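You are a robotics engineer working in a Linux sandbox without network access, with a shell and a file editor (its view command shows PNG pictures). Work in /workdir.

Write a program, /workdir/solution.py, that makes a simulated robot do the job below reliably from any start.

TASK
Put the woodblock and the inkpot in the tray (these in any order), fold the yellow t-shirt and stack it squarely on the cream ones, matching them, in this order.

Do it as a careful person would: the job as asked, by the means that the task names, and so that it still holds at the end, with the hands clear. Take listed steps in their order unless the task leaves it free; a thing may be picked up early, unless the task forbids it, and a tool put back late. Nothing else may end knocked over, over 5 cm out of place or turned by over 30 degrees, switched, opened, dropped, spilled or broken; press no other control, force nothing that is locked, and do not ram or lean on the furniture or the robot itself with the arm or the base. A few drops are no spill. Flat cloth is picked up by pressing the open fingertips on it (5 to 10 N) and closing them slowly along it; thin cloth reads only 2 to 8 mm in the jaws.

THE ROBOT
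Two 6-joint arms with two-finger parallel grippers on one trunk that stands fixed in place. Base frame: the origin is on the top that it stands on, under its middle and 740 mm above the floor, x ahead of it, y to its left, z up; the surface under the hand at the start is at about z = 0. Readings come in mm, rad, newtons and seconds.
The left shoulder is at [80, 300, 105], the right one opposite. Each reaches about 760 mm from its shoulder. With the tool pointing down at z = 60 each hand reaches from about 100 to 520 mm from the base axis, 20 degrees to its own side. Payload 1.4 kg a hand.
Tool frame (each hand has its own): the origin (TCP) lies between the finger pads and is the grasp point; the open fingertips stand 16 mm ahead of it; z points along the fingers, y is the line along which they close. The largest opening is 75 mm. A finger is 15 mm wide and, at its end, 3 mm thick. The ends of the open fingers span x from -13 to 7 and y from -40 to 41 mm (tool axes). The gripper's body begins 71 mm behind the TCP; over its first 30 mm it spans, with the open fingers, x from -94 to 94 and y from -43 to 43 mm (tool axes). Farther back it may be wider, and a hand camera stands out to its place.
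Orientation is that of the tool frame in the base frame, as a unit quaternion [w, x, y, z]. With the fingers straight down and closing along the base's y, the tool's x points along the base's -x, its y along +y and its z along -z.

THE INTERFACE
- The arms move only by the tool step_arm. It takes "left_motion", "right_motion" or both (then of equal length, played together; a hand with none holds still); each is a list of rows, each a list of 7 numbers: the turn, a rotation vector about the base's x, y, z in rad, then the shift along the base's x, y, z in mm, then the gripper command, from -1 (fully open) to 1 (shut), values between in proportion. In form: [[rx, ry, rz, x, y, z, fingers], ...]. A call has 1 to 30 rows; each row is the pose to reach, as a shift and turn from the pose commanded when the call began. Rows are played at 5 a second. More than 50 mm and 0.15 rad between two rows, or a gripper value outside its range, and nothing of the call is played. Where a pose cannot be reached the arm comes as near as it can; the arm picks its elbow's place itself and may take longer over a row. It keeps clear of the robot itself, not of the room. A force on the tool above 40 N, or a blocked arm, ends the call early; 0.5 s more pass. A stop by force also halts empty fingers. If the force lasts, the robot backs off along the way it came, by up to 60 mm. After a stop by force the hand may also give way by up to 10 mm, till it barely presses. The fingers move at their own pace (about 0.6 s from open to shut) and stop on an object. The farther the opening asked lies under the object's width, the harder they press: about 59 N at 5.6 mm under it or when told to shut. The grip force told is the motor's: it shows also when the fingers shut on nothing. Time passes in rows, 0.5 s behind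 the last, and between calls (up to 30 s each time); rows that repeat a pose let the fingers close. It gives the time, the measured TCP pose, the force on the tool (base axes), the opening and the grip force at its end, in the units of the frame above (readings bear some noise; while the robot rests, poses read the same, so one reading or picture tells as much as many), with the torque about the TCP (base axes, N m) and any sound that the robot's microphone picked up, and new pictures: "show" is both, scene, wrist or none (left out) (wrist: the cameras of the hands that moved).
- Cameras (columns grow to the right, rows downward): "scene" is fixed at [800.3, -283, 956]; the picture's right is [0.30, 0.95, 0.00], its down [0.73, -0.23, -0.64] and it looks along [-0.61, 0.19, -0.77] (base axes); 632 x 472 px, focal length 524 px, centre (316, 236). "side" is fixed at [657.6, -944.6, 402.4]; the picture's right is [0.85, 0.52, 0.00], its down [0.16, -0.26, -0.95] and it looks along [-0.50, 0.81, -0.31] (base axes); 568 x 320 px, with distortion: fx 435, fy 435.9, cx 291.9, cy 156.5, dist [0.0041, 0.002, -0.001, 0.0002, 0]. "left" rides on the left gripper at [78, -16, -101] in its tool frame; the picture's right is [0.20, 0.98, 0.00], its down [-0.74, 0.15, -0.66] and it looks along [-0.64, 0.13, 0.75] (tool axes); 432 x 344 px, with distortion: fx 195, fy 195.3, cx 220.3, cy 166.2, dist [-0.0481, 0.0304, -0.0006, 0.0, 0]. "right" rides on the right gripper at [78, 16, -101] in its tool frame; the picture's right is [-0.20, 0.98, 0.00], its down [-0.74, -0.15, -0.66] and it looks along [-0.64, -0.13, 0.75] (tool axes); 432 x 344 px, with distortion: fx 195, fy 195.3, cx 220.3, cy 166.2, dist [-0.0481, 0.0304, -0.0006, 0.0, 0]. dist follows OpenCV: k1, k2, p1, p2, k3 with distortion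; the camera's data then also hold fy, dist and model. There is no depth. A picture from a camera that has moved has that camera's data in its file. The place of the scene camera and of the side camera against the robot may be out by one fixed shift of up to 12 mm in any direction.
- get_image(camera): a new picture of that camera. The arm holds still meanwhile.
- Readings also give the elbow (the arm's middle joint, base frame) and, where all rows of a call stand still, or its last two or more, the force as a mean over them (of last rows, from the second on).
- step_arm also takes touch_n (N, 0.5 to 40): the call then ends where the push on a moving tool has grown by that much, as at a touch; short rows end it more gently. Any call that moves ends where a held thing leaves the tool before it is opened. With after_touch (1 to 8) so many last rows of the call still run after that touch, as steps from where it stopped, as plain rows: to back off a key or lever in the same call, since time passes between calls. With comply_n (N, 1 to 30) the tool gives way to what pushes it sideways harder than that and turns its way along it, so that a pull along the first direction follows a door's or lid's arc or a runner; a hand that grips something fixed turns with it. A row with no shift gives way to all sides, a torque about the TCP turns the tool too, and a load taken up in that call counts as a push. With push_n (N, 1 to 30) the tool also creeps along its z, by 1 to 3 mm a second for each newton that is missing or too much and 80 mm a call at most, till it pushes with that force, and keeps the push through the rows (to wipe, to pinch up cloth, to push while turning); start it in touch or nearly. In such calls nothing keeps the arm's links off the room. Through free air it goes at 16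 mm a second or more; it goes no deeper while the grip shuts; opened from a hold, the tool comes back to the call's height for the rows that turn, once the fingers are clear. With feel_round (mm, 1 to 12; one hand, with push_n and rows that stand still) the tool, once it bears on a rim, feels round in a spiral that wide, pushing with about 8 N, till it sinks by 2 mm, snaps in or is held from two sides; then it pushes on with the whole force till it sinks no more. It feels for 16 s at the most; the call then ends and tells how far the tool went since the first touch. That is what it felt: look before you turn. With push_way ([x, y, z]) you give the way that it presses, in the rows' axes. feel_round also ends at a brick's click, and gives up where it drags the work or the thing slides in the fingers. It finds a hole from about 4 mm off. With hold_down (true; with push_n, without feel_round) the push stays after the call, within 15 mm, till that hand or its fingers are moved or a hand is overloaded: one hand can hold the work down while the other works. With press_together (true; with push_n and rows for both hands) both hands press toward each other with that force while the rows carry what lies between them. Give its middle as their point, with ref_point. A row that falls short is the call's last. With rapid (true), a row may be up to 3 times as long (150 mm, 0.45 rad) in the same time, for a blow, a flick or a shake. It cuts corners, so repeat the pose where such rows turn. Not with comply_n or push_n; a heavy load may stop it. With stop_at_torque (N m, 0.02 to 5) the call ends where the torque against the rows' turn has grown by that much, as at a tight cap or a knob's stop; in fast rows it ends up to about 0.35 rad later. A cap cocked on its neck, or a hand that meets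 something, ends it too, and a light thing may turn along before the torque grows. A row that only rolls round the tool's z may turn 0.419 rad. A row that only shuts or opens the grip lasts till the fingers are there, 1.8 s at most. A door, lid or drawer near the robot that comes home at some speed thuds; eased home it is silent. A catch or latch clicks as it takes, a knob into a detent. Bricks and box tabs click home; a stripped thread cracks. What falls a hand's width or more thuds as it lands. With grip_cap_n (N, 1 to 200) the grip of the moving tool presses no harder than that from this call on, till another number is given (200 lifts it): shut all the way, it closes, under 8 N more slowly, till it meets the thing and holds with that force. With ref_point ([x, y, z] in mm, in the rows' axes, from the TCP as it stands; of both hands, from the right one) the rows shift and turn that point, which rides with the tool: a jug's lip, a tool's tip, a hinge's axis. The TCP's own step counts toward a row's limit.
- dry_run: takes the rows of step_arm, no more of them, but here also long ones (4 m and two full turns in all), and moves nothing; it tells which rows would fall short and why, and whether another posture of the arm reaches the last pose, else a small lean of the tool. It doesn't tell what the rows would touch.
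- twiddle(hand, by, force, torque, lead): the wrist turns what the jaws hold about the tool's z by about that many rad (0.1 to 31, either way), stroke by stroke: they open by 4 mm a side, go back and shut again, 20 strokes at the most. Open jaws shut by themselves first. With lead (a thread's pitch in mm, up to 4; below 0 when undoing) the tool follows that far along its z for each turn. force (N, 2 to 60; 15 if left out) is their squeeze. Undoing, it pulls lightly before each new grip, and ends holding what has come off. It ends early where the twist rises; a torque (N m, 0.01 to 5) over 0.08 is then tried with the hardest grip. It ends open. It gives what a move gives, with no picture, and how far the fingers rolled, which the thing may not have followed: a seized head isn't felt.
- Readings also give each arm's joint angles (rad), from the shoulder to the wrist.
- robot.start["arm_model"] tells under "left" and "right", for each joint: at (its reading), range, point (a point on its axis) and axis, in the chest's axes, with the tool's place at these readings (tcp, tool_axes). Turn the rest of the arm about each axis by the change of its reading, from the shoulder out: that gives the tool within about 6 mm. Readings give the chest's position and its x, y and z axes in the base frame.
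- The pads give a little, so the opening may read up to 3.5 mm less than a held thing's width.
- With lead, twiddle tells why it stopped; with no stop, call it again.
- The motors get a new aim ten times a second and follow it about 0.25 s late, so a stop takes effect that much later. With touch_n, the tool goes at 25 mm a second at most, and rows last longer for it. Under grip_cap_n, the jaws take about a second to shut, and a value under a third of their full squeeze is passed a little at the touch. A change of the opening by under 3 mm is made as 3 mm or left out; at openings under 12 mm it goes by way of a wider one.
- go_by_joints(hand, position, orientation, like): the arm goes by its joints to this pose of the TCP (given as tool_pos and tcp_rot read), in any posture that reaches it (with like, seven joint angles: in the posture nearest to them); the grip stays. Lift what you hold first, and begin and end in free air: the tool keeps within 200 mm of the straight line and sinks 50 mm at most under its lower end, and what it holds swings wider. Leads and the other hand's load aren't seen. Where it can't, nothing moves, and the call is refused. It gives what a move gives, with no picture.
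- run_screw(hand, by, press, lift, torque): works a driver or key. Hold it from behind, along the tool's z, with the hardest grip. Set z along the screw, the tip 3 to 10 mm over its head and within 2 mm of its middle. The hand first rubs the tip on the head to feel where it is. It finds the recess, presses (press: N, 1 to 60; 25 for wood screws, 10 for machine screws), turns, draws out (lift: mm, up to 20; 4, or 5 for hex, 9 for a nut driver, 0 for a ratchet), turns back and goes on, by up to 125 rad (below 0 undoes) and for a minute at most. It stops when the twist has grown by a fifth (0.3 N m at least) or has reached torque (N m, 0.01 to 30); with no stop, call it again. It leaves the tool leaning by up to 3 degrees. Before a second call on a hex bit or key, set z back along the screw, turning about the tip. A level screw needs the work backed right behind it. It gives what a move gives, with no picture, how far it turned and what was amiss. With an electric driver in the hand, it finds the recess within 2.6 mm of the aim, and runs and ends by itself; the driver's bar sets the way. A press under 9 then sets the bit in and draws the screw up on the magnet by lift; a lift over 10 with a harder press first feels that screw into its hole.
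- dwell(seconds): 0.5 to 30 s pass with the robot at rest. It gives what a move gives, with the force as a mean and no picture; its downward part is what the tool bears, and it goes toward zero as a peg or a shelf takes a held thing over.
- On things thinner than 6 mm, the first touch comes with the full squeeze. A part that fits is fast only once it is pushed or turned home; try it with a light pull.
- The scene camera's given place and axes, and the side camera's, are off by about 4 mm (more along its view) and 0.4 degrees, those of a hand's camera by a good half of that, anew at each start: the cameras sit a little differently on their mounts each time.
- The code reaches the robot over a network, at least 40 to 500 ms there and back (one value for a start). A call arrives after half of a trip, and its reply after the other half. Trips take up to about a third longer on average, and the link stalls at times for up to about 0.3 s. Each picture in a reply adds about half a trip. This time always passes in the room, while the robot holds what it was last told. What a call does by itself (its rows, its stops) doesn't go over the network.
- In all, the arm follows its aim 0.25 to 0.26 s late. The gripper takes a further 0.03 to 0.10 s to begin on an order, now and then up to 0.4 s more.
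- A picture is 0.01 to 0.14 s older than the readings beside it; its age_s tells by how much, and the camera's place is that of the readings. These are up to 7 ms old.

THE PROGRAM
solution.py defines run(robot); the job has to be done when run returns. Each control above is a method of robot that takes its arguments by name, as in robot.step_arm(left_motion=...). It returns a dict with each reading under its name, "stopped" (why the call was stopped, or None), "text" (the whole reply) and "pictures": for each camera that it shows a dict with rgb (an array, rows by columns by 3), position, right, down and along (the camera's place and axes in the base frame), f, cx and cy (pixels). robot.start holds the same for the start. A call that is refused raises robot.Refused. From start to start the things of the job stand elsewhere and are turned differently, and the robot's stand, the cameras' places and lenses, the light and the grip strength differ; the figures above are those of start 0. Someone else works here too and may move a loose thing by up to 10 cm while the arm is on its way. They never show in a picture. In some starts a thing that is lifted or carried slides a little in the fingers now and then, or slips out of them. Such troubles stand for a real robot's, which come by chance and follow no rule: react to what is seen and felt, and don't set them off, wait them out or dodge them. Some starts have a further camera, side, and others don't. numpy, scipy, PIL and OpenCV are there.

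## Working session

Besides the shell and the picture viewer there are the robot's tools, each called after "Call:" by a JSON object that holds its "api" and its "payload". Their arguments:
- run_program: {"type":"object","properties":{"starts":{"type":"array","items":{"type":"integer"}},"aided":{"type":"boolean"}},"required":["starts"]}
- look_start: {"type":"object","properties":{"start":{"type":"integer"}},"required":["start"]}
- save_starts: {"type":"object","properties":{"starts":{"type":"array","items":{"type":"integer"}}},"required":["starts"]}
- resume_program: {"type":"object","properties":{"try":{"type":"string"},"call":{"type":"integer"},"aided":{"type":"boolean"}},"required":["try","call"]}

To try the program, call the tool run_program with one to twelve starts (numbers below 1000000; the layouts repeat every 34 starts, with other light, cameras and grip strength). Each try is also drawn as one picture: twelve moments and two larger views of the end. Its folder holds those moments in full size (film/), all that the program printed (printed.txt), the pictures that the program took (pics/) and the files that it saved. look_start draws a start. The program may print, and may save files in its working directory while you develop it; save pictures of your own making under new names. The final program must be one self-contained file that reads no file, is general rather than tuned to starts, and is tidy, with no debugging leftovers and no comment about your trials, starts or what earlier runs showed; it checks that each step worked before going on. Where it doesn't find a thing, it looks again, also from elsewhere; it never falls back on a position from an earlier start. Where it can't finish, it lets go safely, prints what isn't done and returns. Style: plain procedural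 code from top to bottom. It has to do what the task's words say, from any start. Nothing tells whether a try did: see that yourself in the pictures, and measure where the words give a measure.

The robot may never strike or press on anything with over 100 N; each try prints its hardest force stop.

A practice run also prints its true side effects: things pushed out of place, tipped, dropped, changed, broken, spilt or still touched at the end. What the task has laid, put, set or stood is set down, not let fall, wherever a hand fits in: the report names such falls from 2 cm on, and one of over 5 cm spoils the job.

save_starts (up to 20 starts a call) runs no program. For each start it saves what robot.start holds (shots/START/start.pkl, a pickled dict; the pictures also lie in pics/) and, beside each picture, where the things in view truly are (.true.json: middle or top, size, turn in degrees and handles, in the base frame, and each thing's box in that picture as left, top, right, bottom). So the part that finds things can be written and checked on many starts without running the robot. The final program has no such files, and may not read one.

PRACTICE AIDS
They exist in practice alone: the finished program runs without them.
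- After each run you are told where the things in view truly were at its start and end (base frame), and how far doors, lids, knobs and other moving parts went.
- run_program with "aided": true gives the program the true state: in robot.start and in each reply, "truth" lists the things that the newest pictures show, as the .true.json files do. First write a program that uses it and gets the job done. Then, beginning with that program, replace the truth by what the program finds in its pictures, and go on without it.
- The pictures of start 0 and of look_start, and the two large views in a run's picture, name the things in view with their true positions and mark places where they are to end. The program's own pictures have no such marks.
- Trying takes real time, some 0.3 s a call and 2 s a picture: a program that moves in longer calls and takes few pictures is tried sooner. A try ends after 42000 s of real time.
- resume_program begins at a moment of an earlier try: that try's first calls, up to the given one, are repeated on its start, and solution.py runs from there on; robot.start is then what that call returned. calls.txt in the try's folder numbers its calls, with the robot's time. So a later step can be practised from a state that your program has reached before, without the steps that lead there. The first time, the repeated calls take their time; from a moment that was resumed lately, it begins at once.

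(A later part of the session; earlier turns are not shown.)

```bash
cd /workdir; ls; ls dev; wc -l src/*.py
```

```text
dev
pics
runs
shots
solution.py
src
start0
truths.txt
b_eyes006.py
build.sh
cloth.py
ctx.py
fake.py
fin.py
jit.py
kin.py
lab.py
lib0.py
lib1.py
mont.py
moved.py
notes.py
p1.py
p2.py
p_probe006.py
pair.sh
piles.py
probe006.py
r.sh
replay.py
sheet.py
sim.py
spy.py
src008
src010
strip.py
t1.py
t10.py
t11.py
t12.py
t13.py
t2.py
t3.py
t4.py
t5.py
t6.py
t7.py
t8.py
t9.py
two.sh
util.py
var.py
var_sight.py
wr.py
  269 src/a_arms.py
  249 src/b_eyes.py
  125 src/c_hands.py
  103 src/d_things.py
  254 src/e_shirt.py
   29 src/f_run.py
 1029 total
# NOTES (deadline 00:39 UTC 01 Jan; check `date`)
## Simulator cost
- run_program: 12 starts run in PARALLEL, ~50 real s per sim s (30 alone); cloth at rest ~6. push_n pinches are very slow (4-13 sim s). Reply is ~1000 tokens/start + prints -> print little, log to log.pkl.
- A row out of reach ends the call with stopped=None (text has 'out of reach'); own IK in dev/kin.py matches readings.
- "arm would meet the robot's body" when right TCP is within ~150 mm of its base (60,-300).
## Layouts (34, shots/N has start.pkl + truth; truths.txt)
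- heap has the same shape in all layouts (shift + yaw 142..177 of centre->neck). Heap frame u->neck: sleeve C corner (78,-98), other C corner (118,-27), sleeve D corner (-94,79); truth own C (72,-84), D (-72,61).
- table front edge x=480..580, right edge y=-770..-420; board right edge y=-162..+255 (mostly ~-110), pile y=-27..376, collar of the pile toward the robot. Arm plate x<100,y -400..-200.
- left arm pinch reach r<=640 from (60,300) (tilt<=35-40, camera low), tool-down reach 468.
## Shirt: two-layer tube, body ~325 wide x ~440, sleeves droop, span ~500, fern on front. Target 189x229.
- run 004: right drags C to the left arm, left pinches C, right pinches D, lift+stretch (span 450-490), drag toward robot -> nearly flat, FRONT UP, collar (100 mm) flopped under, sleeve C often twisted. Hanging, front faces +x.
## Files: dev/kin.py (ik/fk), dev/lib1.py (motion lib), dev/util.py (proj, topview, log, pics), dev/mont.py, dev/fake.py
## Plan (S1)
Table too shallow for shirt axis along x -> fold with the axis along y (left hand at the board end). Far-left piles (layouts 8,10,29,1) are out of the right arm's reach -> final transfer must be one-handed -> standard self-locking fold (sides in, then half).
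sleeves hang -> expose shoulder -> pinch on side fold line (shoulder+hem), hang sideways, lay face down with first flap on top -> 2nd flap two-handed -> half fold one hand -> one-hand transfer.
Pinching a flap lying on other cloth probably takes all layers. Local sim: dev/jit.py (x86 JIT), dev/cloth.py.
## Context 2: use 23:42 UTC 31 Dec as the hard deadline.
P8 (primary): A drag C, B sleeve hang+lay, mid-pinch half fold (2 hands, lay away from robot, chest up), pinch on side fold line (collar end + fold end), Z-lay on the pile.
```

```bash
cd /workdir; cat src/a_arms.py src/b_eyes.py
```

```text
import cv2
import numpy as np
from scipy.spatial.transform import Rotation

# Lengths are in mm and angles in degrees, in the base frame.
HANDS = ("left", "right")
OTHER = {"left": "right", "right": "left"}
BASE = {"left": np.array([60.0, 300.0, 0.0]), "right": np.array([60.0, -300.0, 0.0])}
DOWN = np.diag([-1.0, 1.0, -1.0])
TIP = 16.0
UPPER_ARM, FOREARM, WRIST, KNEE = 264.0, 252.3, 74.1, 0.24
WRIST_TO_TIP = np.array([44.0, 0.0, 166.3 + TIP])
LIMITS = np.array([[-2.58, 2.58], [-1.536, 2.059], [0.035, 3.054],
                   [-1.536, 1.536], [-1.536, 1.536], [-2.059, 2.059]])
# Balls that cover a hand (tool axes, from the fingertips) and their radii; the arm's balls follow.
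HAND_BALLS = np.array([[-3, 0, -18], [-24, 0, -56], [-20, -30, -98], [-20, 30, -98], [-68, -30, -98], [-68, 30, -98],
                       [-44, 0, -145], [-44, 0, -185], [80, 0, -120], [25, 0, -137]], float)
RADII = np.array([18, 34, 30, 30, 30, 30, 36, 42, 22, 16, 42, 44, 36, 36, 44, 50, 36, 36, 46], float)
LEANS, SWAYS = np.arange(-45.0, 106.0, 5.0), np.arange(-75.0, 76.0, 5.0)

now = {}


class Trouble(Exception):
    """A step has failed in a way that trying again has not mended."""


# ---------------------------------------------------------------- geometry

def wrap(angle):
    return (angle + 180.0) % 360.0 - 180.0


def unit(heading):
    return np.array([np.cos(np.radians(heading)), np.sin(np.radians(heading))])


def heading_of(vector):
    return np.degrees(np.arctan2(vector[1], vector[0]))


def placed(frame, along, across):
    """The point so far along a frame's axis and so far to its left; a frame is (x, y, heading)."""
    return np.asarray(frame[:2]) + along * unit(frame[2]) + across * unit(frame[2] + 90)


def in_frame(frame, points):
    return (np.asarray(points)[..., :2] - frame[:2]) @ np.array([unit(frame[2]), unit(frame[2] + 90)]).T


def radial(hand, point):
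    return heading_of(np.asarray(point[:2]) - BASE[hand][:2])


def attitude(yaw, lean, sway):
    """Tool axes. The fingers close along yaw + 90, lean toward yaw and sway toward yaw + 90."""
    lean, sway = np.broadcast_arrays(np.radians(lean), np.radians(sway))
    tilt = Rotation.from_rotvec(np.stack([sway, -lean, 0 * lean], -1).reshape(-1, 3)).as_matrix()
    turn = Rotation.from_rotvec([0, 0, np.radians(yaw)]).as_matrix()
    return (turn @ tilt @ DOWN).reshape(lean.shape + (3, 3))


# ---------------------------------------------------------------- the arms

def tool_axes(hand):
    return Rotation.from_quat(np.roll(now[hand + "_tcp_rot"], -1)).as_matrix()


def tip_of(hand):
    return np.array(now[hand + "_tool_pos"]) + TIP * tool_axes(hand)[:, 2]


def attitude_of(hand):
    """Yaw, lean and sway of a hand as it stands."""
    axes = tool_axes(hand)
    pivot = np.cross([0, 0, -1], axes[:, 2])
    tilt = pivot * np.arccos(np.clip(-axes[2, 2], -1, 1)) / max(np.linalg.norm(pivot), 1e-9)
    yaw = heading_of(-Rotation.from_rotvec(-tilt).apply(axes[:, 0]))
    yaw = radial(hand, tip_of(hand)) + wrap(yaw - radial(hand, tip_of(hand)))
    return yaw, -np.degrees(tilt[:2] @ unit(yaw + 90)), np.degrees(tilt[:2] @ unit(yaw))


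def arm_shape(hand, tip, axes):
    """For fingertips at tip with any number of attitudes: the strain of each, and the arm's balls."""
    wrist = tip - axes @ WRIST_TO_TIP - BASE[hand]
    swing = np.arctan2(wrist[..., 1], wrist[..., 0])
    c, s = np.cos(swing)[..., None], np.sin(swing)[..., None]
    ahead, aside = c * axes[..., 0, :] + s * axes[..., 1, :], c * axes[..., 1, :] - s * axes[..., 0, :]
    pitch = np.arctan2(ahead[..., 2], axes[..., 2, 2])
    pitch = pitch + 2 * np.pi * (pitch < -1)
    r = np.hypot(wrist[..., 0], wrist[..., 1]) - 20 - WRIST * np.sin(pitch)
    z = wrist[..., 2] - 105 - WRIST * np.cos(pitch)
    span = np.hypot(r, z)
    bend = np.arccos(np.clip((span ** 2 - UPPER_ARM ** 2 - FOREARM ** 2) / (2 * UPPER_ARM * FOREARM), -1, 1))
    lift = np.arctan2(r, z) - np.arctan2(FOREARM * np.sin(bend), UPPER_ARM + FOREARM * np.cos(bend))
    joints = np.stack([swing, lift, bend + KNEE, pitch - lift - bend - KNEE, np.arcsin(np.clip(-aside[..., 2], -1, 1)),
                       np.arctan2(aside[..., 0], aside[..., 1])], -1)
    margin = np.minimum(joints - LIMITS[:, 0], LIMITS[:, 1] - joints).min(-1)
    elbow = UPPER_ARM * np.stack([np.sin(lift), np.cos(lift)], -1)
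    knee = elbow - 55 * np.stack([np.cos(lift + bend + KNEE), -np.sin(lift + bend + KNEE)], -1)
    end = np.stack([r, z], -1)
    motor = end + np.stack([WRIST * np.sin(pitch) - 64 * np.cos(pitch), WRIST * np.cos(pitch) + 64 * np.sin(pitch)], -1)
    links = np.stack([motor, end, (2 * end + knee) / 3, (end + 2 * knee) / 3, knee, elbow, elbow * 0.68, elbow * 0.36,
                      elbow * 0], -2) + [20, 105]
    links = np.stack([c * links[..., 0], s * links[..., 0], links[..., 1]], -1) + BASE[hand]
    balls = np.concatenate([tip + np.einsum("...ij,kj->...ki", axes, HAND_BALLS), links], -2)
    own = gap(balls[..., :10, :], RADII[:10], balls[..., -3:, :], RADII[-3:])
    pole = (np.hypot(balls[..., 0], balls[..., 1]) - RADII).min(-1) - 45
    floor = (balls[..., 2:, 2] - RADII[2:]).min(-1) - 45
    strain = (barrier(margin, 0.16, 0.03) + barrier(UPPER_ARM + FOREARM - span, 32, 6) + barrier(own, 45, 20)
              + barrier(pole, 20, 0) + barrier(floor, 15, -25) + barrier(np.hypot(wrist[..., 0], wrist[..., 1]), 100, 30))
    return strain, balls


def barrier(value, easy, hard):
    """A cost that is 0 from easy on, 1 at hard, and grows steeply beyond."""
    excess = np.maximum((easy - value) / (easy - hard), 0)
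    return excess ** 2 + 10 * np.maximum(excess - 1, 0)


def gap(balls, radii, others, other_radii):
    square = ((balls ** 2).sum(-1)[..., None] + (others ** 2).sum(-1)[..., None, :]
              - 2 * balls @ np.swapaxes(others, -1, -2))
    return (np.sqrt(np.maximum(square, 0)) - radii[:, None] - other_radii).min((-1, -2))


def crowding(balls, others):
    return barrier(gap(balls, RADII, others, RADII), 45, 12)


def balls_of(hand):
    return arm_shape(hand, tip_of(hand), tool_axes(hand))[1]


def grip_options(hand, point, yaws, wish=0):
    """Level attitudes at a point for these (yaw, cost), the easiest first: (cost, yaw, lean, balls)."""
    leans = np.arange(-30.0, 46.0, 5.0)
    options = []
    for yaw, cost in yaws:
        costs = cost + ((leans - wish) / 50) ** 2 + ((yaw - radial(hand, point)) / 150) ** 2
        for rise in (35, 0):
            strain, balls = arm_shape(hand, np.add(point, [0, 0, rise]), attitude(yaw, leans, 0))
            costs = costs + strain
        options += zip(costs, [yaw] * len(leans), leans, balls)
    return sorted(options, key=lambda option: option[0])[:80]


def yaws_for(hand, point, closing, slack):
    """The yaws that close the fingers along this heading, or within slack of it, each with its cost."""
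    return [(radial(hand, point) + wrap(closing - 90 + half_turn + off - radial(hand, point)), (off / 25) ** 2)
            for half_turn in (0, 180) for off in np.arange(-slack, slack + 1, 5)]


def best_grips(options):
    """Of each hand's options, those that are easiest together: their cost, the yaws and the leans."""
    lists = list(options.values())
    total = np.array([option[0] for option in lists[0]])
    if len(lists) == 2:
        first, second = (np.array([option[3] for option in each]) for each in lists)
        total = total[:, None] + [option[0] for option in lists[1]] + crowding(first[:, None], second)
    picks = {hand: options[hand][k] for hand, k in zip(options, np.unravel_index(total.argmin(), total.shape))}
    return total.min(), {hand: picks[hand][1] for hand in picks}, {hand: picks[hand][2] for hand in picks}


def easiest_leans(costs, first):
    """The smooth sequence of (lean, sway) from first on that has the least sum of the rows' costs."""
    total = costs[0] + ((LEANS[:, None] - first[0]) ** 2 + (SWAYS - first[1]) ** 2) / 150
    total[(abs(LEANS[:, None] - first[0]) > 18) | (abs(SWAYS - first[1]) > 18)] += 1e4
    steps = np.arange(-3, 4)
    effort = (steps[:, None] ** 2 + steps ** 2).ravel() / 12
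    choices = []
    for cost in costs[1:]:
        near = np.lib.stride_tricks.sliding_window_view(np.pad(total, 3, constant_values=1e9), (7, 7))
        near = near.reshape(total.shape + (49,)) + effort
        choices.append(near.argmin(-1))
        total = near.min(-1) + cost
    cells = [np.unravel_index(total.argmin(), total.shape)]
    for choice in reversed(choices):
        i, j = cells[-1]
        cells.append((i + choice[i, j] // 7 - 3, j + choice[i, j] % 7 - 3))
    return cells[::-1]


def sample_ways(ways, speed):
    """Rows (x, y, z, yaw, opening) through the waypoints, equally many for each hand."""
    rows = {hand: [np.array([*tip_of(hand), attitude_of(hand)[0], now["opening"][hand]])] for hand in ways}
    for k in range(max(len(way) for way in ways.values())):
        goals = {}
        for hand, way in ways.items():
            goals[hand] = rows[hand][-1].copy()
            given = way[min(k, len(way) - 1)]
            goals[hand][:len(given)] = given
        count = max(max(np.linalg.norm(goals[hand][:3] - rows[hand][-1][:3]) / (speed / 5),
                        abs(goals[hand][3] - rows[hand][-1][3]) / 15, 1) for hand in ways)
        for hand in ways:
            rows[hand] += list(np.linspace(rows[hand][-1], goals[hand], int(np.ceil(count - 0.2)) + 1)[1:])
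    return {hand: np.array(rows[hand][1:]) for hand in ways}


def plan(ways, speed, leans):
    """Rows (tip, axes, opening) for each hand, leant so as to reach and to keep clear of the other arm."""
    rows = sample_ways(ways, speed)
    spare = max([np.ceil(max(abs(attitude_of(hand)[1] - lean), abs(attitude_of(hand)[2])) / 15) - len(rows[hand])
                 for hand, lean in leans.items()] + [0])
    axes, costs, balls, chosen = {}, {}, {}, {}
    for hand in ways:
        rows[hand] = np.vstack([rows[hand][:1]] * int(spare) + [rows[hand]])
        wish = ((LEANS[:, None] - leans.get(hand, 0)) ** 2 + SWAYS ** 2) / 90 ** 2
        axes[hand] = np.array([attitude(row[3], LEANS[:, None], SWAYS) for row in rows[hand]])
        strains, balls[hand] = zip(*[arm_shape(hand, row[:3], each) for row, each in zip(rows[hand], axes[hand])])
        costs[hand] = np.array(strains) + wish
        if len(ways) == 2 and not any(now["opening"].values()):
            # Fingers that tilt along the line between the hands twist the cloth that they carry.
            line = unit(heading_of(rows["left"][-1] - rows["right"][-1]))
            costs[hand] += (axes[hand][..., :2, 2] @ line / 0.7) ** 2
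        if hand in leans:
            costs[hand][-1] += 1e3 * (wish > 1e-6)
    count = len(rows[hand])
    taken = {hand: [balls_of(hand)] * count for hand in HANDS if hand not in ways}
    for hand in list(ways) * len(ways):
        crowd = [crowding(mine, others) for mine, others in zip(balls[hand], taken.get(OTHER[hand], []))]
        total = costs[hand] + (np.array(crowd) if crowd else 0)
        chosen[hand] = easiest_leans(total, attitude_of(hand)[1:])
        taken[hand] = [each[cell] for each, cell in zip(balls[hand], chosen[hand])]
        now.setdefault("strain", {})[hand] = [round(float(each[cell]), 1) for each, cell in zip(total, chosen[hand])]
    return {hand: [(row[:3], each[cell], row[4]) for row, each, cell in zip(rows[hand], axes[hand], chosen[hand])]
            for hand in ways}


def play(rows, **options):
    """Runs rows (tip, axes, opening) as shifts from where the hands stand; tells whether they ran through."""
    count = len(next(iter(rows.values())))
    for first in range(0, count, 30):
        call = dict(options)
        if first + 30 < count:
            call.pop("show", None)
        for hand in rows:
            here, facing = np.array(now[hand + "_tool_pos"]), tool_axes(hand)
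            motion = [[*Rotation.from_matrix(axes @ facing.T).as_rotvec(), *(tip - TIP * axes[:, 2] - here),
                       1 - opening / 37.5] for tip, axes, opening in rows[hand][first:first + 30]]
            call[hand + "_motion"] = np.array(motion).tolist()
            now["opening"][hand] = rows[hand][first:first + 30][-1][2]
        if "push_n" not in call and "touch_n" not in call:
            call["rapid"] = True
        now.update({"pictures": {}} | now["robot"].step_arm(**call))
        if now["stopped"] or "out of reach" in now["text"]:
            return False
    return True


def soften(rows):
    """The rows, with more put in wherever a turn between two of them would be too long for the arm."""
    last = {hand: (tip_of(hand), tool_axes(hand)) for hand in rows}
    result = {hand: [] for hand in rows}
    for step in zip(*rows.values()):
        turns = {hand: Rotation.from_matrix(row[1] @ last[hand][1].T).as_rotvec() for hand, row in zip(rows, step)}
        parts = 1 + int(max(np.linalg.norm(turn) for turn in turns.values()) / 0.44)
        for hand, (tip, axes, opening) in zip(rows, step):
            for share in np.arange(1, parts + 1) / parts:
                result[hand].append((last[hand][0] + share * (tip - last[hand][0]),
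                                     Rotation.from_rotvec(share * turns[hand]).as_matrix() @ last[hand][1], opening))
            last[hand] = (tip, axes)
    return result


def move(ways, speed=350, leans=None, wait=0, **options):
    """Takes the fingertips through waypoints (x, y, z[, yaw[, opening]]); a hand in leans ends level with that lean."""
    rows = soften(plan(ways, speed, leans or {}))
    return play({hand: rows[hand] + rows[hand][-1:] * wait for hand in rows}, **options)


# ---------------------------------------------------------------- seeing

CELL = 2.0
CORNER = np.array([0.0, -840.0])
GRID = np.stack(np.meshgrid(np.arange(0, 680, CELL), np.arange(-840, 760, CELL), indexing="ij"), -1)
SQUARE = np.array([[-0.5, -0.5], [0.5, -0.5], [0.5, 0.5], [-0.5, 0.5]])
PILE_TOP, PILE_LENGTH, PILE_WIDTH, TRAY_FLOOR = 48.0, 229.0, 189.0, 10.0
PILE_OUTLINE = np.array([[-98, -55], [-86, -89], [103, -80], [108, 0], [103, 80], [-86, 89], [-98, 55]], float)
# Each rigid thing's outline in its own frame, and the heights of its foot and its top.
SHAPES = {"tray": (SQUARE * [85, 180], 6.0, 28.0),
          "pile": (PILE_OUTLINE, PILE_TOP, PILE_TOP),
          "pile's corner": (PILE_OUTLINE, 10.0, PILE_TOP),
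          "inkpot": (21 * unit(np.arange(0, 360, 20)).T, 0.0, 40.0),
          "woodblock": (SQUARE * [48, 36], 0.0, 20.0)}
# The shirt's upper edge: how far it lies below the neck's points, at these distances from its middle.
EDGE_ACROSS, EDGE_BELOW = [0, 25, 40, 54, 67, 100, 140], [13, 12, 8, 0, 10, 29, 45]


def project(camera, points):
    """Pixels of points, and their depths."""
    rays = np.asarray(points, float) - camera["position"]
    depth = rays @ camera["along"]
    x, y = (rays @ camera[axis] / np.maximum(depth, 1.0) for axis in ("right", "down"))
    x, y = np.clip(x, -3, 3), np.clip(y, -3, 3)
    if camera.get("dist") is not None:
        k1, k2, p1, p2, k3 = camera["dist"]
        r = np.minimum(x * x + y * y, 3.0)
        scale = 1 + r * (k1 + r * (k2 + r * k3))
        x, y = (x * scale + 2 * p1 * x * y + p2 * (r + 2 * x * x), y * scale + p1 * (r + 2 * y * y) + 2 * p2 * x * y)
    pixels = np.stack([camera["f"] * x + camera["cx"], camera.get("fy", camera["f"]) * y + camera["cy"]], -1)
    return pixels, depth


def at_height(points, z):
    points = np.asarray(points, float)
    return np.concatenate([points, np.broadcast_to(z, points.shape[:-1])[..., None]], -1)


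def from_above(camera, image, z, grid=GRID):
    """An image of the camera's, drawn onto a level grid at height z; 0 where the camera does not look."""
    pixels, depth = project(camera, at_height(grid, z))
    pixels = np.where(depth[..., None] > 1, pixels, -9).astype(np.float32)
    return cv2.remap(image.astype(np.float32), pixels[..., 0], pixels[..., 1], cv2.INTER_LINEAR)


def read_map(image, points):
    """The values of a map at points on the table."""
    cells = ((np.asarray(points) - CORNER) / CELL).astype(np.float32)
    flat = cells.reshape(-1, 2)
    flat = np.pad(flat, ((0, -len(flat) % 256), (0, 0))).reshape(-1, 256, 2)
    values = cv2.remap(image.astype(np.float32), flat[..., 1], flat[..., 0], cv2.INTER_LINEAR)
    return values.ravel()[:cells.size // 2].reshape(cells.shape[:-1])


def shadow_of(camera, balls, margin):
    """The pixels that these balls of an arm cover."""
    mask = np.zeros(camera["rgb"].shape[:2], np.uint8)
    pixels, depths = project(camera, balls)
    for pixel, depth, radius in zip(pixels, depths, RADII):
        if depth > radius:
            cv2.circle(mask, tuple(pixel.astype(int)), int(camera["f"] * (radius + margin) / depth), 1, -1)
    return mask > 0


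def own_fingers(camera, hand):
    """The pixels of a hand's camera that show the hand itself."""
    mask = np.zeros(camera["rgb"].shape[:2], np.uint8)
    half = now[hand + "_grip_width"] / 2
    parts = [[(x, side * (half + y), z) for x, y, z in
              ((6, -1, 1), (6, 5, 1), (-13, -1, 1), (-13, 5, 1), (-80, -1, -80), (-80, 27, -80),
               (-2, -1, -80), (-2, 27, -75), (-2, 25, -62))] for side in (-1, 1)]
    parts.append([(x, y, z) for x in (-4, -90) for y in (-58, 58) for z in (-84, -150)])
    for part in parts:
        pixels = project(camera, tip_of(hand) + np.array(part) @ tool_axes(hand).T)[0]
        cv2.fillConvexPoly(mask, cv2.convexHull(pixels.astype(np.int32)), 1)
    return cv2.dilate(mask, np.ones((7, 7), np.uint8)) > 0


def hues(camera):
    """A picture's colours as logarithms: red over green, green over blue, and green."""
    red, green, blue = np.moveaxis(np.log(cv2.GaussianBlur(camera["rgb"].astype(np.float32), (0, 0), 0.7) + 4), 2, 0)
    return np.stack([red - green, green - blue, green], -1)


def table_hues(camera):
    """The colour of the bare table in this camera, against which all other colours are judged."""
    samples = from_above(camera, hues(camera), 0.0, GRID[50:235:3, 210:720:3]).reshape(-1, 3)
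    return np.median(samples[(abs(samples[:, :2] - [-0.03, 0.12]).max(1) < 0.2) & (samples[:, 2] > 4.3)], 0)


def look(name):
    """The newest picture of a camera, with its colours and the pixels that the arms leave free."""
    pictures = now.get("pictures") or {}
    camera = dict(pictures[name] if name in pictures else now["robot"].get_image(camera=name)["pictures"][name])
    camera["position"] = camera["position"] + now["scene shift"] * (name == "scene")
    camera["warm"], camera["golden"], camera["bright"] = np.moveaxis(hues(camera) - now["table"][name], 2, 0)
    covered = [own_fingers(camera, hand) if hand == name else shadow_of(camera, balls_of(hand), 12) for hand in HANDS]
    camera["free"] = ~(covered[0] | covered[1])
    return camera


def likeness(camera, name):
    """+1 where a picture has this thing's colour, -1 where it has another, 0 where something is in the way."""
    warm, golden, bright = camera["warm"], camera["golden"], camera["bright"]
    margins = {"tray": (-golden - 0.24, -warm - 0.05),
               "pile": ((bright - 0.25) / 2, 0.11 - golden),
               "pile's corner": (2 * (warm - 0.02), 0.16 - golden, golden + 0.16),
               "inkpot": (golden / 2 - warm - 0.12, golden + 0.06, -warm - 0.06),
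               "woodblock": ((warm + golden - 0.18) / 2, warm + 0.08, golden - warm + 0.09),
               "shirt": (golden - 0.37, golden - 1.3 * warm - 0.14)}[name]
    score = np.clip(np.min(margins, 0) / 0.06, -1, 1)
    cover = {"tray": "inkpot", "pile": "shirt"}.get(name)
    clear = camera["free"] & (likeness(camera, cover) <= 0) if cover else camera["free"]
    return np.where(clear, score, np.maximum(score, 0) * (name != "pile"))


def fit_shape(camera, score, name, guess, lift):
    """The frame near guess in which a thing's silhouette best covers its colour, and the goodness of that fit."""
    outline, foot, top = SHAPES[name]
    size = np.linalg.norm(outline, axis=1).max()
    cell = size / 70
    steps = np.arange(-130, 131) * cell
    seen = from_above(camera, score, top + lift, guess[:2] + np.stack(np.meshgrid(steps, steps, indexing="ij"), -1))
    eye = np.asarray(camera["position"])
    shrink = (eye[2] - top - lift) / (eye[2] - foot - lift)

    def masks(frame):
        corners = np.array([placed(frame, *corner) for corner in outline])
        for points in (corners, np.vstack([corners, eye[:2] + shrink * (corners - eye[:2])])):
            cells = np.round(16 * ((points - guess[:2])[:, ::-1] / cell + 130)).astype(np.int32)
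            yield cv2.fillConvexPoly(np.zeros(seen.shape, np.uint8), cv2.convexHull(cells), 1, shift=4)

    on_top, on_sides = np.minimum(seen, 0) * 0.7, np.maximum(seen, 0.3 * seen)

    def cover(frame):
        return sum(cv2.mean(values, mask)[0] * cv2.countNonZero(mask)
                   for values, mask in zip((on_top, on_sides), masks(frame)))

    frames = [np.add(guess, [0, 0, turn]) for turn in (range(0, 180, 30) if name == "woodblock" else [0])]
    moves = np.vstack([np.zeros(3), np.eye(3), -np.eye(3)]) * [1, 1, 70 / size * (name not in ("inkpot", "pile's corner"))]
    for step in np.repeat([8, 4, 2, 1], 5) * cell:
        frames = [max(frame + step * moves, key=cover) for frame in frames]
        frames = sorted(frames, key=cover)[-1 if step < 5 * cell else 0:]
    face, whole = masks(frames[-1])
    ring = cv2.dilate(whole, np.ones((41, 41))) - cv2.dilate(whole, np.ones((11, 11)))
    return frames[-1], cv2.mean(np.maximum(seen, 0), face)[0] - 2 * cv2.mean(np.maximum(seen, 0), ring)[0]


def find(name, camera, near=(330, 200), within=560, lift=0.0, misses=()):
    """The frame of a rigid thing that this picture shows near a place, or None; misses were tried in vain."""
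    outline, _, top = SHAPES[name]
    score = likeness(camera, name)
    seen = np.maximum(from_above(camera, score, top + lift), 0)
    width = np.ptp(outline, axis=0).mean() / CELL
    response = cv2.blur(seen, (int(width),) * 2) - cv2.blur(seen, (int(2.5 * width),) * 2)
    response[np.linalg.norm(GRID - near[:2], axis=-1) > within] = 0
    fits = [(None, 0.35 if name == "tray" else 0.55)]
    for _ in range(3):
        peak = np.unravel_index(response.argmax(), response.shape)
        if response[peak] > 0.2:
            frame, goodness = fit_shape(camera, score, name, np.append(GRID[peak], 0), lift)
            fits.append((frame, goodness - 0.2 * sum(np.linalg.norm(frame[:2] - miss[:2]) < 40 for miss in misses)))
        response[np.linalg.norm(GRID - GRID[peak], axis=-1) < 1.2 * width * CELL] = 0
    now.setdefault("fits", []).append((name, [round(fit[1], 2) for fit in fits[1:]]))
    return max(fits, key=lambda fit: fit[1])[0]


def pile_beside(hand, pile):
    """The pile's frame as told by its corner next to a hand's fingertips, where the hand's tilt matters least."""
    camera = look(hand)
    circle = project(camera, at_height(tip_of(hand)[:2] + 70 * unit(np.arange(0, 360, 10)).T, PILE_TOP))[0]
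    near = cv2.fillConvexPoly(np.zeros(camera["free"].shape, np.uint8), circle.astype(np.int32), 1) * camera["free"]
    return fit_shape(camera, likeness(camera, "pile's corner") * near, "pile's corner", pile, 0)[0]


def outline_of(mask):
    """Points along the border of the largest patch of a map."""
    contours = cv2.findContours(mask.astype(np.uint8), cv2.RETR_EXTERNAL, cv2.CHAIN_APPROX_NONE)[0]
    return CORNER + CELL * max(contours, key=cv2.contourArea)[:, 0, ::-1] if contours else np.zeros((0, 2))


def shirt_map(camera, z):
    """The yellow shirt from above: +1 on it (its print too), -1 beside it, 0 where that is not seen."""
    steep = np.linalg.norm(GRID - camera["position"][:2], axis=-1) < 2.2 * (camera["position"][2] - z)
    seen = from_above(camera, likeness(camera, "shirt"), z) * steep
    patch = np.zeros(seen.shape, np.uint8)
    outline = outline_of(cv2.morphologyEx((seen > 0.1).astype(np.uint8), cv2.MORPH_OPEN, np.ones((3, 3))))
    if len(outline) > 50:
        cv2.fillPoly(patch, [((outline - CORNER) / CELL)[:, ::-1].astype(np.int32)], 1)
    core, near = cv2.erode(patch, np.ones((3, 3))) > 0, cv2.dilate(patch, np.ones((5, 5))) > 0
    return np.where(core, 1, np.where(near, seen, -abs(seen))).astype(np.float32)


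def distance_to_edge(shirt):
    """Signed distance to the shirt's edge, positive outside."""
    inside = (shirt > 0).astype(np.uint8)
    outward, inward = (np.minimum(cv2.distanceTransform(mask, cv2.DIST_L2, 5), 99) for mask in (1 - inside, inside))
    return CELL * (outward - inward + inside - 0.5)


def find_collar(shirt, guess, doubt, half):
    """The misfit and the frame of the shirt's upper edge (between the neck's points, down the body) near a guess."""
    across = np.linspace(-half, half, 45)
    line = np.stack([np.interp(abs(across), EDGE_ACROSS, EDGE_BELOW), across], -1)
    weights = np.interp(abs(across), [70, 132], [1, 0.5])
    # The back of the neck may lie lower than it does on a flat shirt.
    leeway = np.interp(abs(across), [20, 50], [0.3, 1])
    distance = distance_to_edge(shirt)

    def misfit(frames):
        along = unit(frames[:, 2]).T[:, None]
        points = frames[:, None, :2] + line[:, :1] * along + line[:, 1:] * along[..., ::-1] * [-1, 1]
        beyond, outside = read_map(shirt, points - 9 * along), read_map(distance, points)
        errors = np.where(abs(beyond) < 0.05, 3, np.minimum(np.maximum(-outside, outside * leeway), 9))
        return (errors + 4 * (beyond > 0.5)) @ weights / weights.sum()

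    steps = np.stack(np.meshgrid(*[np.linspace(-1, 1, 25)] * 3), -1).reshape(-1, 3)
    frames = guess + steps * doubt
    for spread in (0.12, 0.02):
        costs = misfit(frames) + 0.6 * (((frames - guess) / doubt) ** 2).sum(1)
        frames = frames[costs.argmin()] + steps[::7] * spread * doubt
    return misfit(frames).min(), frames[misfit(frames).argmin()]


def edge_along(shirt, start, heading, length):
    """How far from start, going along heading, the shirt is first seen; nan where its edge is hidden."""
    steps = np.arange(0.0, length)
    values = read_map(shirt, start + steps[:, None] * unit(heading))
    first = np.argmax(values > 0.1)
    return steps[first] - 0.5 if first > 4 and values[first - 4] < -0.3 else np.nan


def end_of(shirt, heading, radius, near=None):
    """The middle of the cloth within radius of the shirt's farthest point along heading, or None."""
    points = GRID[shirt > 0]
    if near is not None:
        points = points[np.linalg.norm(points - near[:2], axis=1) < 70]
    if len(points) < 100:
        return None
    tip = points[np.argsort(points @ unit(heading))[-6:]].mean(0)
    return points[np.linalg.norm(points - tip, axis=1) < radius].mean(0)


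def inside_edge(shirt, point, inward, inset):
    """The point so far inside the shirt's edge, on the line through a point near it; that point if no edge is seen."""
    depth = edge_along(shirt, point - (inset + 25) * unit(inward), inward, 50)
    return point if np.isnan(depth) else point + (depth - 25) * unit(inward)
```

```bash
cd /workdir; cat src/c_hands.py src/d_things.py src/f_run.py
```

```text
# ---------------------------------------------------------------- moves of the hands

TRAVEL, HOVER = 140.0, 36.0


def here(hand):
    return np.array([*tip_of(hand), attitude_of(hand)[0]])


def holds(hand):
    return now["opening"][hand] == 0 and now[hand + "_grip_width"] > 0.5


def swing(hand, goal, yaw, opening):
    """Waypoints up to the height of travel and round the arm's base to goal."""
    start = here(hand)
    start[2] = max(start[2], TRAVEL)
    polar = [(np.linalg.norm(point[:2] - BASE[hand][:2]), radial(hand, point), point[2], roll - radial(hand, point))
             for point, roll in ((start, start[3]), (np.asarray(goal), yaw))]
    return [start] + [(*(BASE[hand][:2] + r * unit(heading)), z, heading + roll, opening)
                      for r, heading, z, roll in np.linspace(*polar, 4)[1:]]


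def hidden(balls, points):
    """Which of the points an arm hides from the scene camera."""
    rays = points - now["scene"]["position"]
    rays /= np.linalg.norm(rays, axis=1, keepdims=True)
    centres = balls - now["scene"]["position"]
    return ((centres ** 2).sum(1) - (rays @ centres.T) ** 2 < (RADII + 15) ** 2).any(1)


def parking(hand, points):
    """Waypoints to the nearest place where an arm hides least of these points."""
    options = []
    for heading in range(-105, 61, 15) if hand == "right" else range(-30, 61, 15):
        for reach in (220, 380) if heading <= 30 else (220,):
            tip = np.array([*(BASE[hand][:2] + reach * unit(heading)), 170])
            strain, balls = arm_shape(hand, tip, attitude(heading, 10, 0))
            cost = hidden(balls, points).mean() + np.linalg.norm(tip - tip_of(hand)) / 8000
            options.append((cost + strain / 10 + (abs(tip[1]) < 140), heading, *tip))
    _, heading, *tip = min(options)
    return swing(hand, tip, heading, now["opening"][hand])


def clear_view(frame, length, width, z):
    """The scene camera's picture of a rectangle, taken with the arms out of the way; of two if one will not do."""
    points = at_height([placed(frame, a * length, b * width) for a in np.linspace(-0.5, 0.5, 9)
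                        for b in np.linspace(-0.5, 0.5, 9)], z)
    views = []
    while len(views) < 2 and len(points) > 4:
        move({hand: parking(hand, points) for hand in HANDS}, 600, show="scene")
        views.append(look("scene"))
        points = points[hidden(balls_of("left"), points) | hidden(balls_of("right"), points)]
    first, last = views[0], views[-1]
    return first | {key: np.where(first["free"], first[key], last[key]) for key in ("warm", "golden", "bright", "free")}


def let_go(hands, opening=30):
    """Opens the fingers and draws them back and up; a tilted hand rises so that its lower finger does not dig in."""
    rows = {}
    for hand in hands:
        tip, axes, width = tip_of(hand), tool_axes(hand), now[hand + "_grip_width"]
        lift = (opening - width) / 2 * abs(axes[2, 1])
        rows[hand] = [(tip - back * axes[:, 2] + [0, 0, rise + lift], axes, width + share * (opening - width))
                      for back, rise, share in ((0, 0, 0.6), (0, 0, 1), (12, 3, 1), (25, 20, 1))]
    play(rows, show="wrist")


def giving_way(ways):
    """The ways, and one for the other hand: if it holds cloth, it stays and may tilt; else it steps aside if near."""
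    for hand, outward in zip(HANDS, (1, -1)):
        if hand not in ways and holds(hand):
            return ways | {hand: [tip_of(hand)]}
        if hand not in ways:
            edge = max(outward * point[1] for point in ways[OTHER[hand]]) + 260
            if outward * tip_of(hand)[1] < edge:
                return ways | {hand: swing(hand, (290, outward * max(edge + 30, 300), 170), 0, now["opening"][hand])}
    return ways


def hover(points, yaws, z, openings, wish=0):
    """Brings open hands just over their points, each with the easiest of its yaws; returns their leans."""
    _, yaws, leans = best_grips({hand: grip_options(hand, (*points[hand], z), yaws[hand], wish) for hand in points})
    ways = {hand: swing(hand, (*point, 110 + z / 2), yaws[hand], openings[hand]) + [(*point, z + HOVER)]
            for hand, point in points.items()}
    move(giving_way(ways), 500, leans, wait=1, show="wrist")
    return leans


def pinch(points, z, leans, widths, force, nudges):
    """Presses the open fingertips on the cloth and shuts them.

    A hand that holds less or more than widths tries again, shifted by the first or the second of its nudges.
    """
    openings = dict(now["opening"])
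    for tries_left in (2, 1, 0):
        # A leaning hand slides forward as it presses.
        aims = {hand: [(*(point - leans[hand] / 4 * unit(here(hand)[3])), z + 7)] for hand, point in points.items()}
        move(giving_way(aims), 100, {hand: leans[hand] for hand in points}, show="wrist")
        play({hand: [(tip_of(hand), tool_axes(hand), share * openings[hand]) for share in (1, 1, 1, 0.6, 0.25, 0)]
              for hand in points}, push_n=force, push_way=[0, 0, -1], show="wrist")
        held = {hand: now[hand + "_grip_width"] for hand in points}
        now.setdefault("notes", []).append(("held", held))
        points = {hand: point + nudges[hand][int(held[hand] > widths[1])] for hand, point in points.items()
                  if held[hand] < 1.5 or tries_left and not widths[0] <= held[hand] <= widths[1]}
        if not points:
            return
        let_go(points, max(openings[hand] for hand in points))
        force = 10
    raise Trouble("the fingers do not get hold of the shirt")


def carry(ways, speed, **options):
    """Moves hands that hold the shirt, and makes sure that they still do."""
    move(ways, speed, **options)
    if not all(holds(hand) or now["opening"][hand] > 0 for hand in ways):
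        raise Trouble("the shirt has slipped out of the fingers")


def together(frame, places, yaws, path):
    """Waypoints for hands at their places in a frame, as that is taken through (along, across, height)."""
    return {hand: [(*placed(frame, along + a, across + b), z, yaws[hand]) for a, b, z in path]
            for hand, (along, across) in places.items()}


# ---------------------------------------------------------------- the things that go in the tray

GRIP_HEIGHT = {"inkpot": 15.0, "woodblock": 5.0}
LIFT = {"inkpot": 54.0, "woodblock": 49.0}
SLOT = {"inkpot": -40.0, "woodblock": 40.0}


def locate(name, frame, length, width, misses=()):
    """Finds a thing in or near a rectangle: with the scene camera, else with the left hand's from several places."""
    found = find(name, clear_view(frame, length, width, 20), misses=misses)
    for y in frame[1] + np.array([0, -150, 150]):
        if found is None:
            spot = (330, np.clip(y, -50, 600), 230)
            move({"left": swing("left", spot, radial("left", spot), 75)}, 500, wait=1, show="wrist")
            found = find(name, look("left"), tip_of("left"), 330, misses=misses)
    if found is None:
        raise Trouble(f"the {name} is nowhere to be seen")
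    return found


def grip_for(name, frame):
    """The easiest yaw and lean for the left hand to take a thing with; a block rather by its narrow way."""
    if name == "inkpot":
        yaws = yaws_for("left", frame, radial("left", frame) + 90, 40)
    else:
        yaws = yaws_for("left", frame, frame[2] + 90, 0) + [(yaw, 0.6) for yaw, _ in yaws_for("left", frame, frame[2], 0)]
    return grip_options("left", (*frame[:2], GRIP_HEIGHT[name]), yaws)[0][1:3]


def pick_up(name, frame):
    """Closes in on a thing under the left hand's camera and grips it. Tells whether it holds it."""
    yaw, lean = grip_for(name, frame)
    way, height = swing("left", (*frame[:2], TRAVEL), yaw, 75), 62.0
    aside = {"right": swing("right", (280, -330, 170), 0, 75)} if tip_of("right")[1] > -280 else {}
    for _ in range(6):
        move(aside | {"left": way + [(*frame[:2], height, yaw)]}, 500, {"left": lean}, wait=1, show="wrist")
        aside = {}
        seen = find(name, look("left"), tip_of("left"), 130)
        if seen is None:
            return False
        askew = 0 if name == "inkpot" else wrap(2 * (seen[2] - frame[2])) / 2
        steady = np.linalg.norm(seen[:2] - frame[:2]) < (35 if height > 30 else 10) and abs(askew) < 12
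        if steady and height < 30:
            play({"left": [(tip_of("left"), tool_axes("left"), 0)] * 2}, grip_cap_n=40)
            return 28 < now["left_grip_width"] < 54
        frame = seen
        if steady:
            yaw += askew
            way, height = [(*frame[:2], 55, yaw)], GRIP_HEIGHT[name]
        else:
            yaw, lean = grip_for(name, frame)
            way, height = [(*tip_of("left")[:2], 75), (*frame[:2], 75, yaw)], 62.0
    return False


def set_down(name, tray, pile):
    """Carries what the left hand holds low over the table into the tray. Returns the tray as that hand sees it."""
    start, held_lean = tip_of("left"), attitude_of("left")[1]
    corner = placed(tray, 15, max(140, in_frame(tray, placed(pile, -PILE_LENGTH / 2, PILE_WIDTH / 2))[1] + 56))
    low = start[2] + 25
    way = [(*start[:2], low - 12), (*start[:2], low), (*(corner + 0.25 * (start[:2] - corner)), low)]
    for _ in range(3):
        slot = placed(tray, 0, SLOT[name])
        options = grip_options("left", (*slot, start[2] + 30), yaws_for("left", slot, tray[2] + 90, 10))
        _, yaw, lean, _ = min(options, key=lambda option: option[0] + ((option[2] - held_lean) / 25) ** 2)
        high = start[2] + LIFT[name] + 24 * abs(np.sin(np.radians(lean - held_lean)))
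        way += [(*corner, high, yaw)] if way else []
        move({"left": way + [(*slot, high, yaw)]}, 160, {"left": lean}, wait=1, show="wrist")
        if now["left_grip_width"] < 20:
            return None
        seen = find("tray", look("left"), tip_of("left"), 160)
        if seen is None:
            break
        steady, tray, way = np.linalg.norm(seen[:2] - tray[:2]) < 35, seen, []
        if steady:
            slot = placed(tray, 0, SLOT[name])
            move({"left": [(*slot, high), (*slot, high - LIFT[name] + TRAY_FLOOR)]}, 80, {"left": lean}, wait=1, show="wrist")
            let_go(["left"], now["left_grip_width"] + 13)
            return tray
    move({"left": [(*corner, high), (*start[:2], low), start]}, 160, {"left": held_lean}, wait=1)
    return None


def stow(name, tray, pile):
    """Puts a thing in the tray. Returns the tray's frame as the left hand sees it."""
    misses = []
    beside = np.array([*placed(pile, 0, 230), pile[2]])
    frame = find(name, now["overview"])
    for _ in range(6):
        if frame is None:
            frame = locate(name, beside, 340, 260, misses)
        seen = set_down(name, tray, pile) if pick_up(name, frame) else None
        if seen is None and now["opening"]["left"] > 0:
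            misses.append(frame)
        if seen is None:
            let_go(["left"], 75)
            tray = locate("tray", tray, 140, 240)
        elif find(name, look("left"), placed(seen, 0, SLOT[name]), 35, TRAY_FLOOR) is not None:
            return seen
        frame = None
    raise Trouble(f"the {name} could not be put in the tray")


# ---------------------------------------------------------------- the job

def survey(y):
    """Looks over the board, which is expected at y. Returns the frames of the tray and the pile."""
    now["overview"] = clear_view((330, y + 60, 0), 380, 420, 30)
    tray = find("tray", now["overview"])
    tray = locate("tray", (200, y, 0), 200, 300) if tray is None else tray
    pile = find("pile", now["overview"], placed(tray, 190, 0), 150)
    return tray, locate("pile", (*placed(tray, 190, 0), 0), 300, 300) if pile is None else pile


def run(robot):
    now.update(robot.start, robot=robot, scene=robot.start["pictures"]["scene"], opening=dict.fromkeys(HANDS, 75.0))
    now["table"] = {name: table_hues(robot.start["pictures"][name]) for name in ("scene", *HANDS)}
    now["scene shift"] = np.zeros(3)
    left_to_do = ["put the inkpot in the tray", "put the woodblock in the tray", "fold and stack the shirt"]
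    try:
        glimpse = find("tray", look("scene"))
        tray, pile = survey(60 if glimpse is None else glimpse[1])
        for name in SLOT:
            tray = stow(name, tray, pile)
            left_to_do.pop(0)
        play({"left": [(tip_of("left") + [0, 0, 10], tool_axes("left"), 60)]}, grip_cap_n=200)
        fold_shirt(survey(tray[1])[1])
        left_to_do.pop(0)
    except (Trouble, robot.Refused) as trouble:
        print(f"Stopped: {trouble}. Not done: {'; '.join(left_to_do)}.")
```

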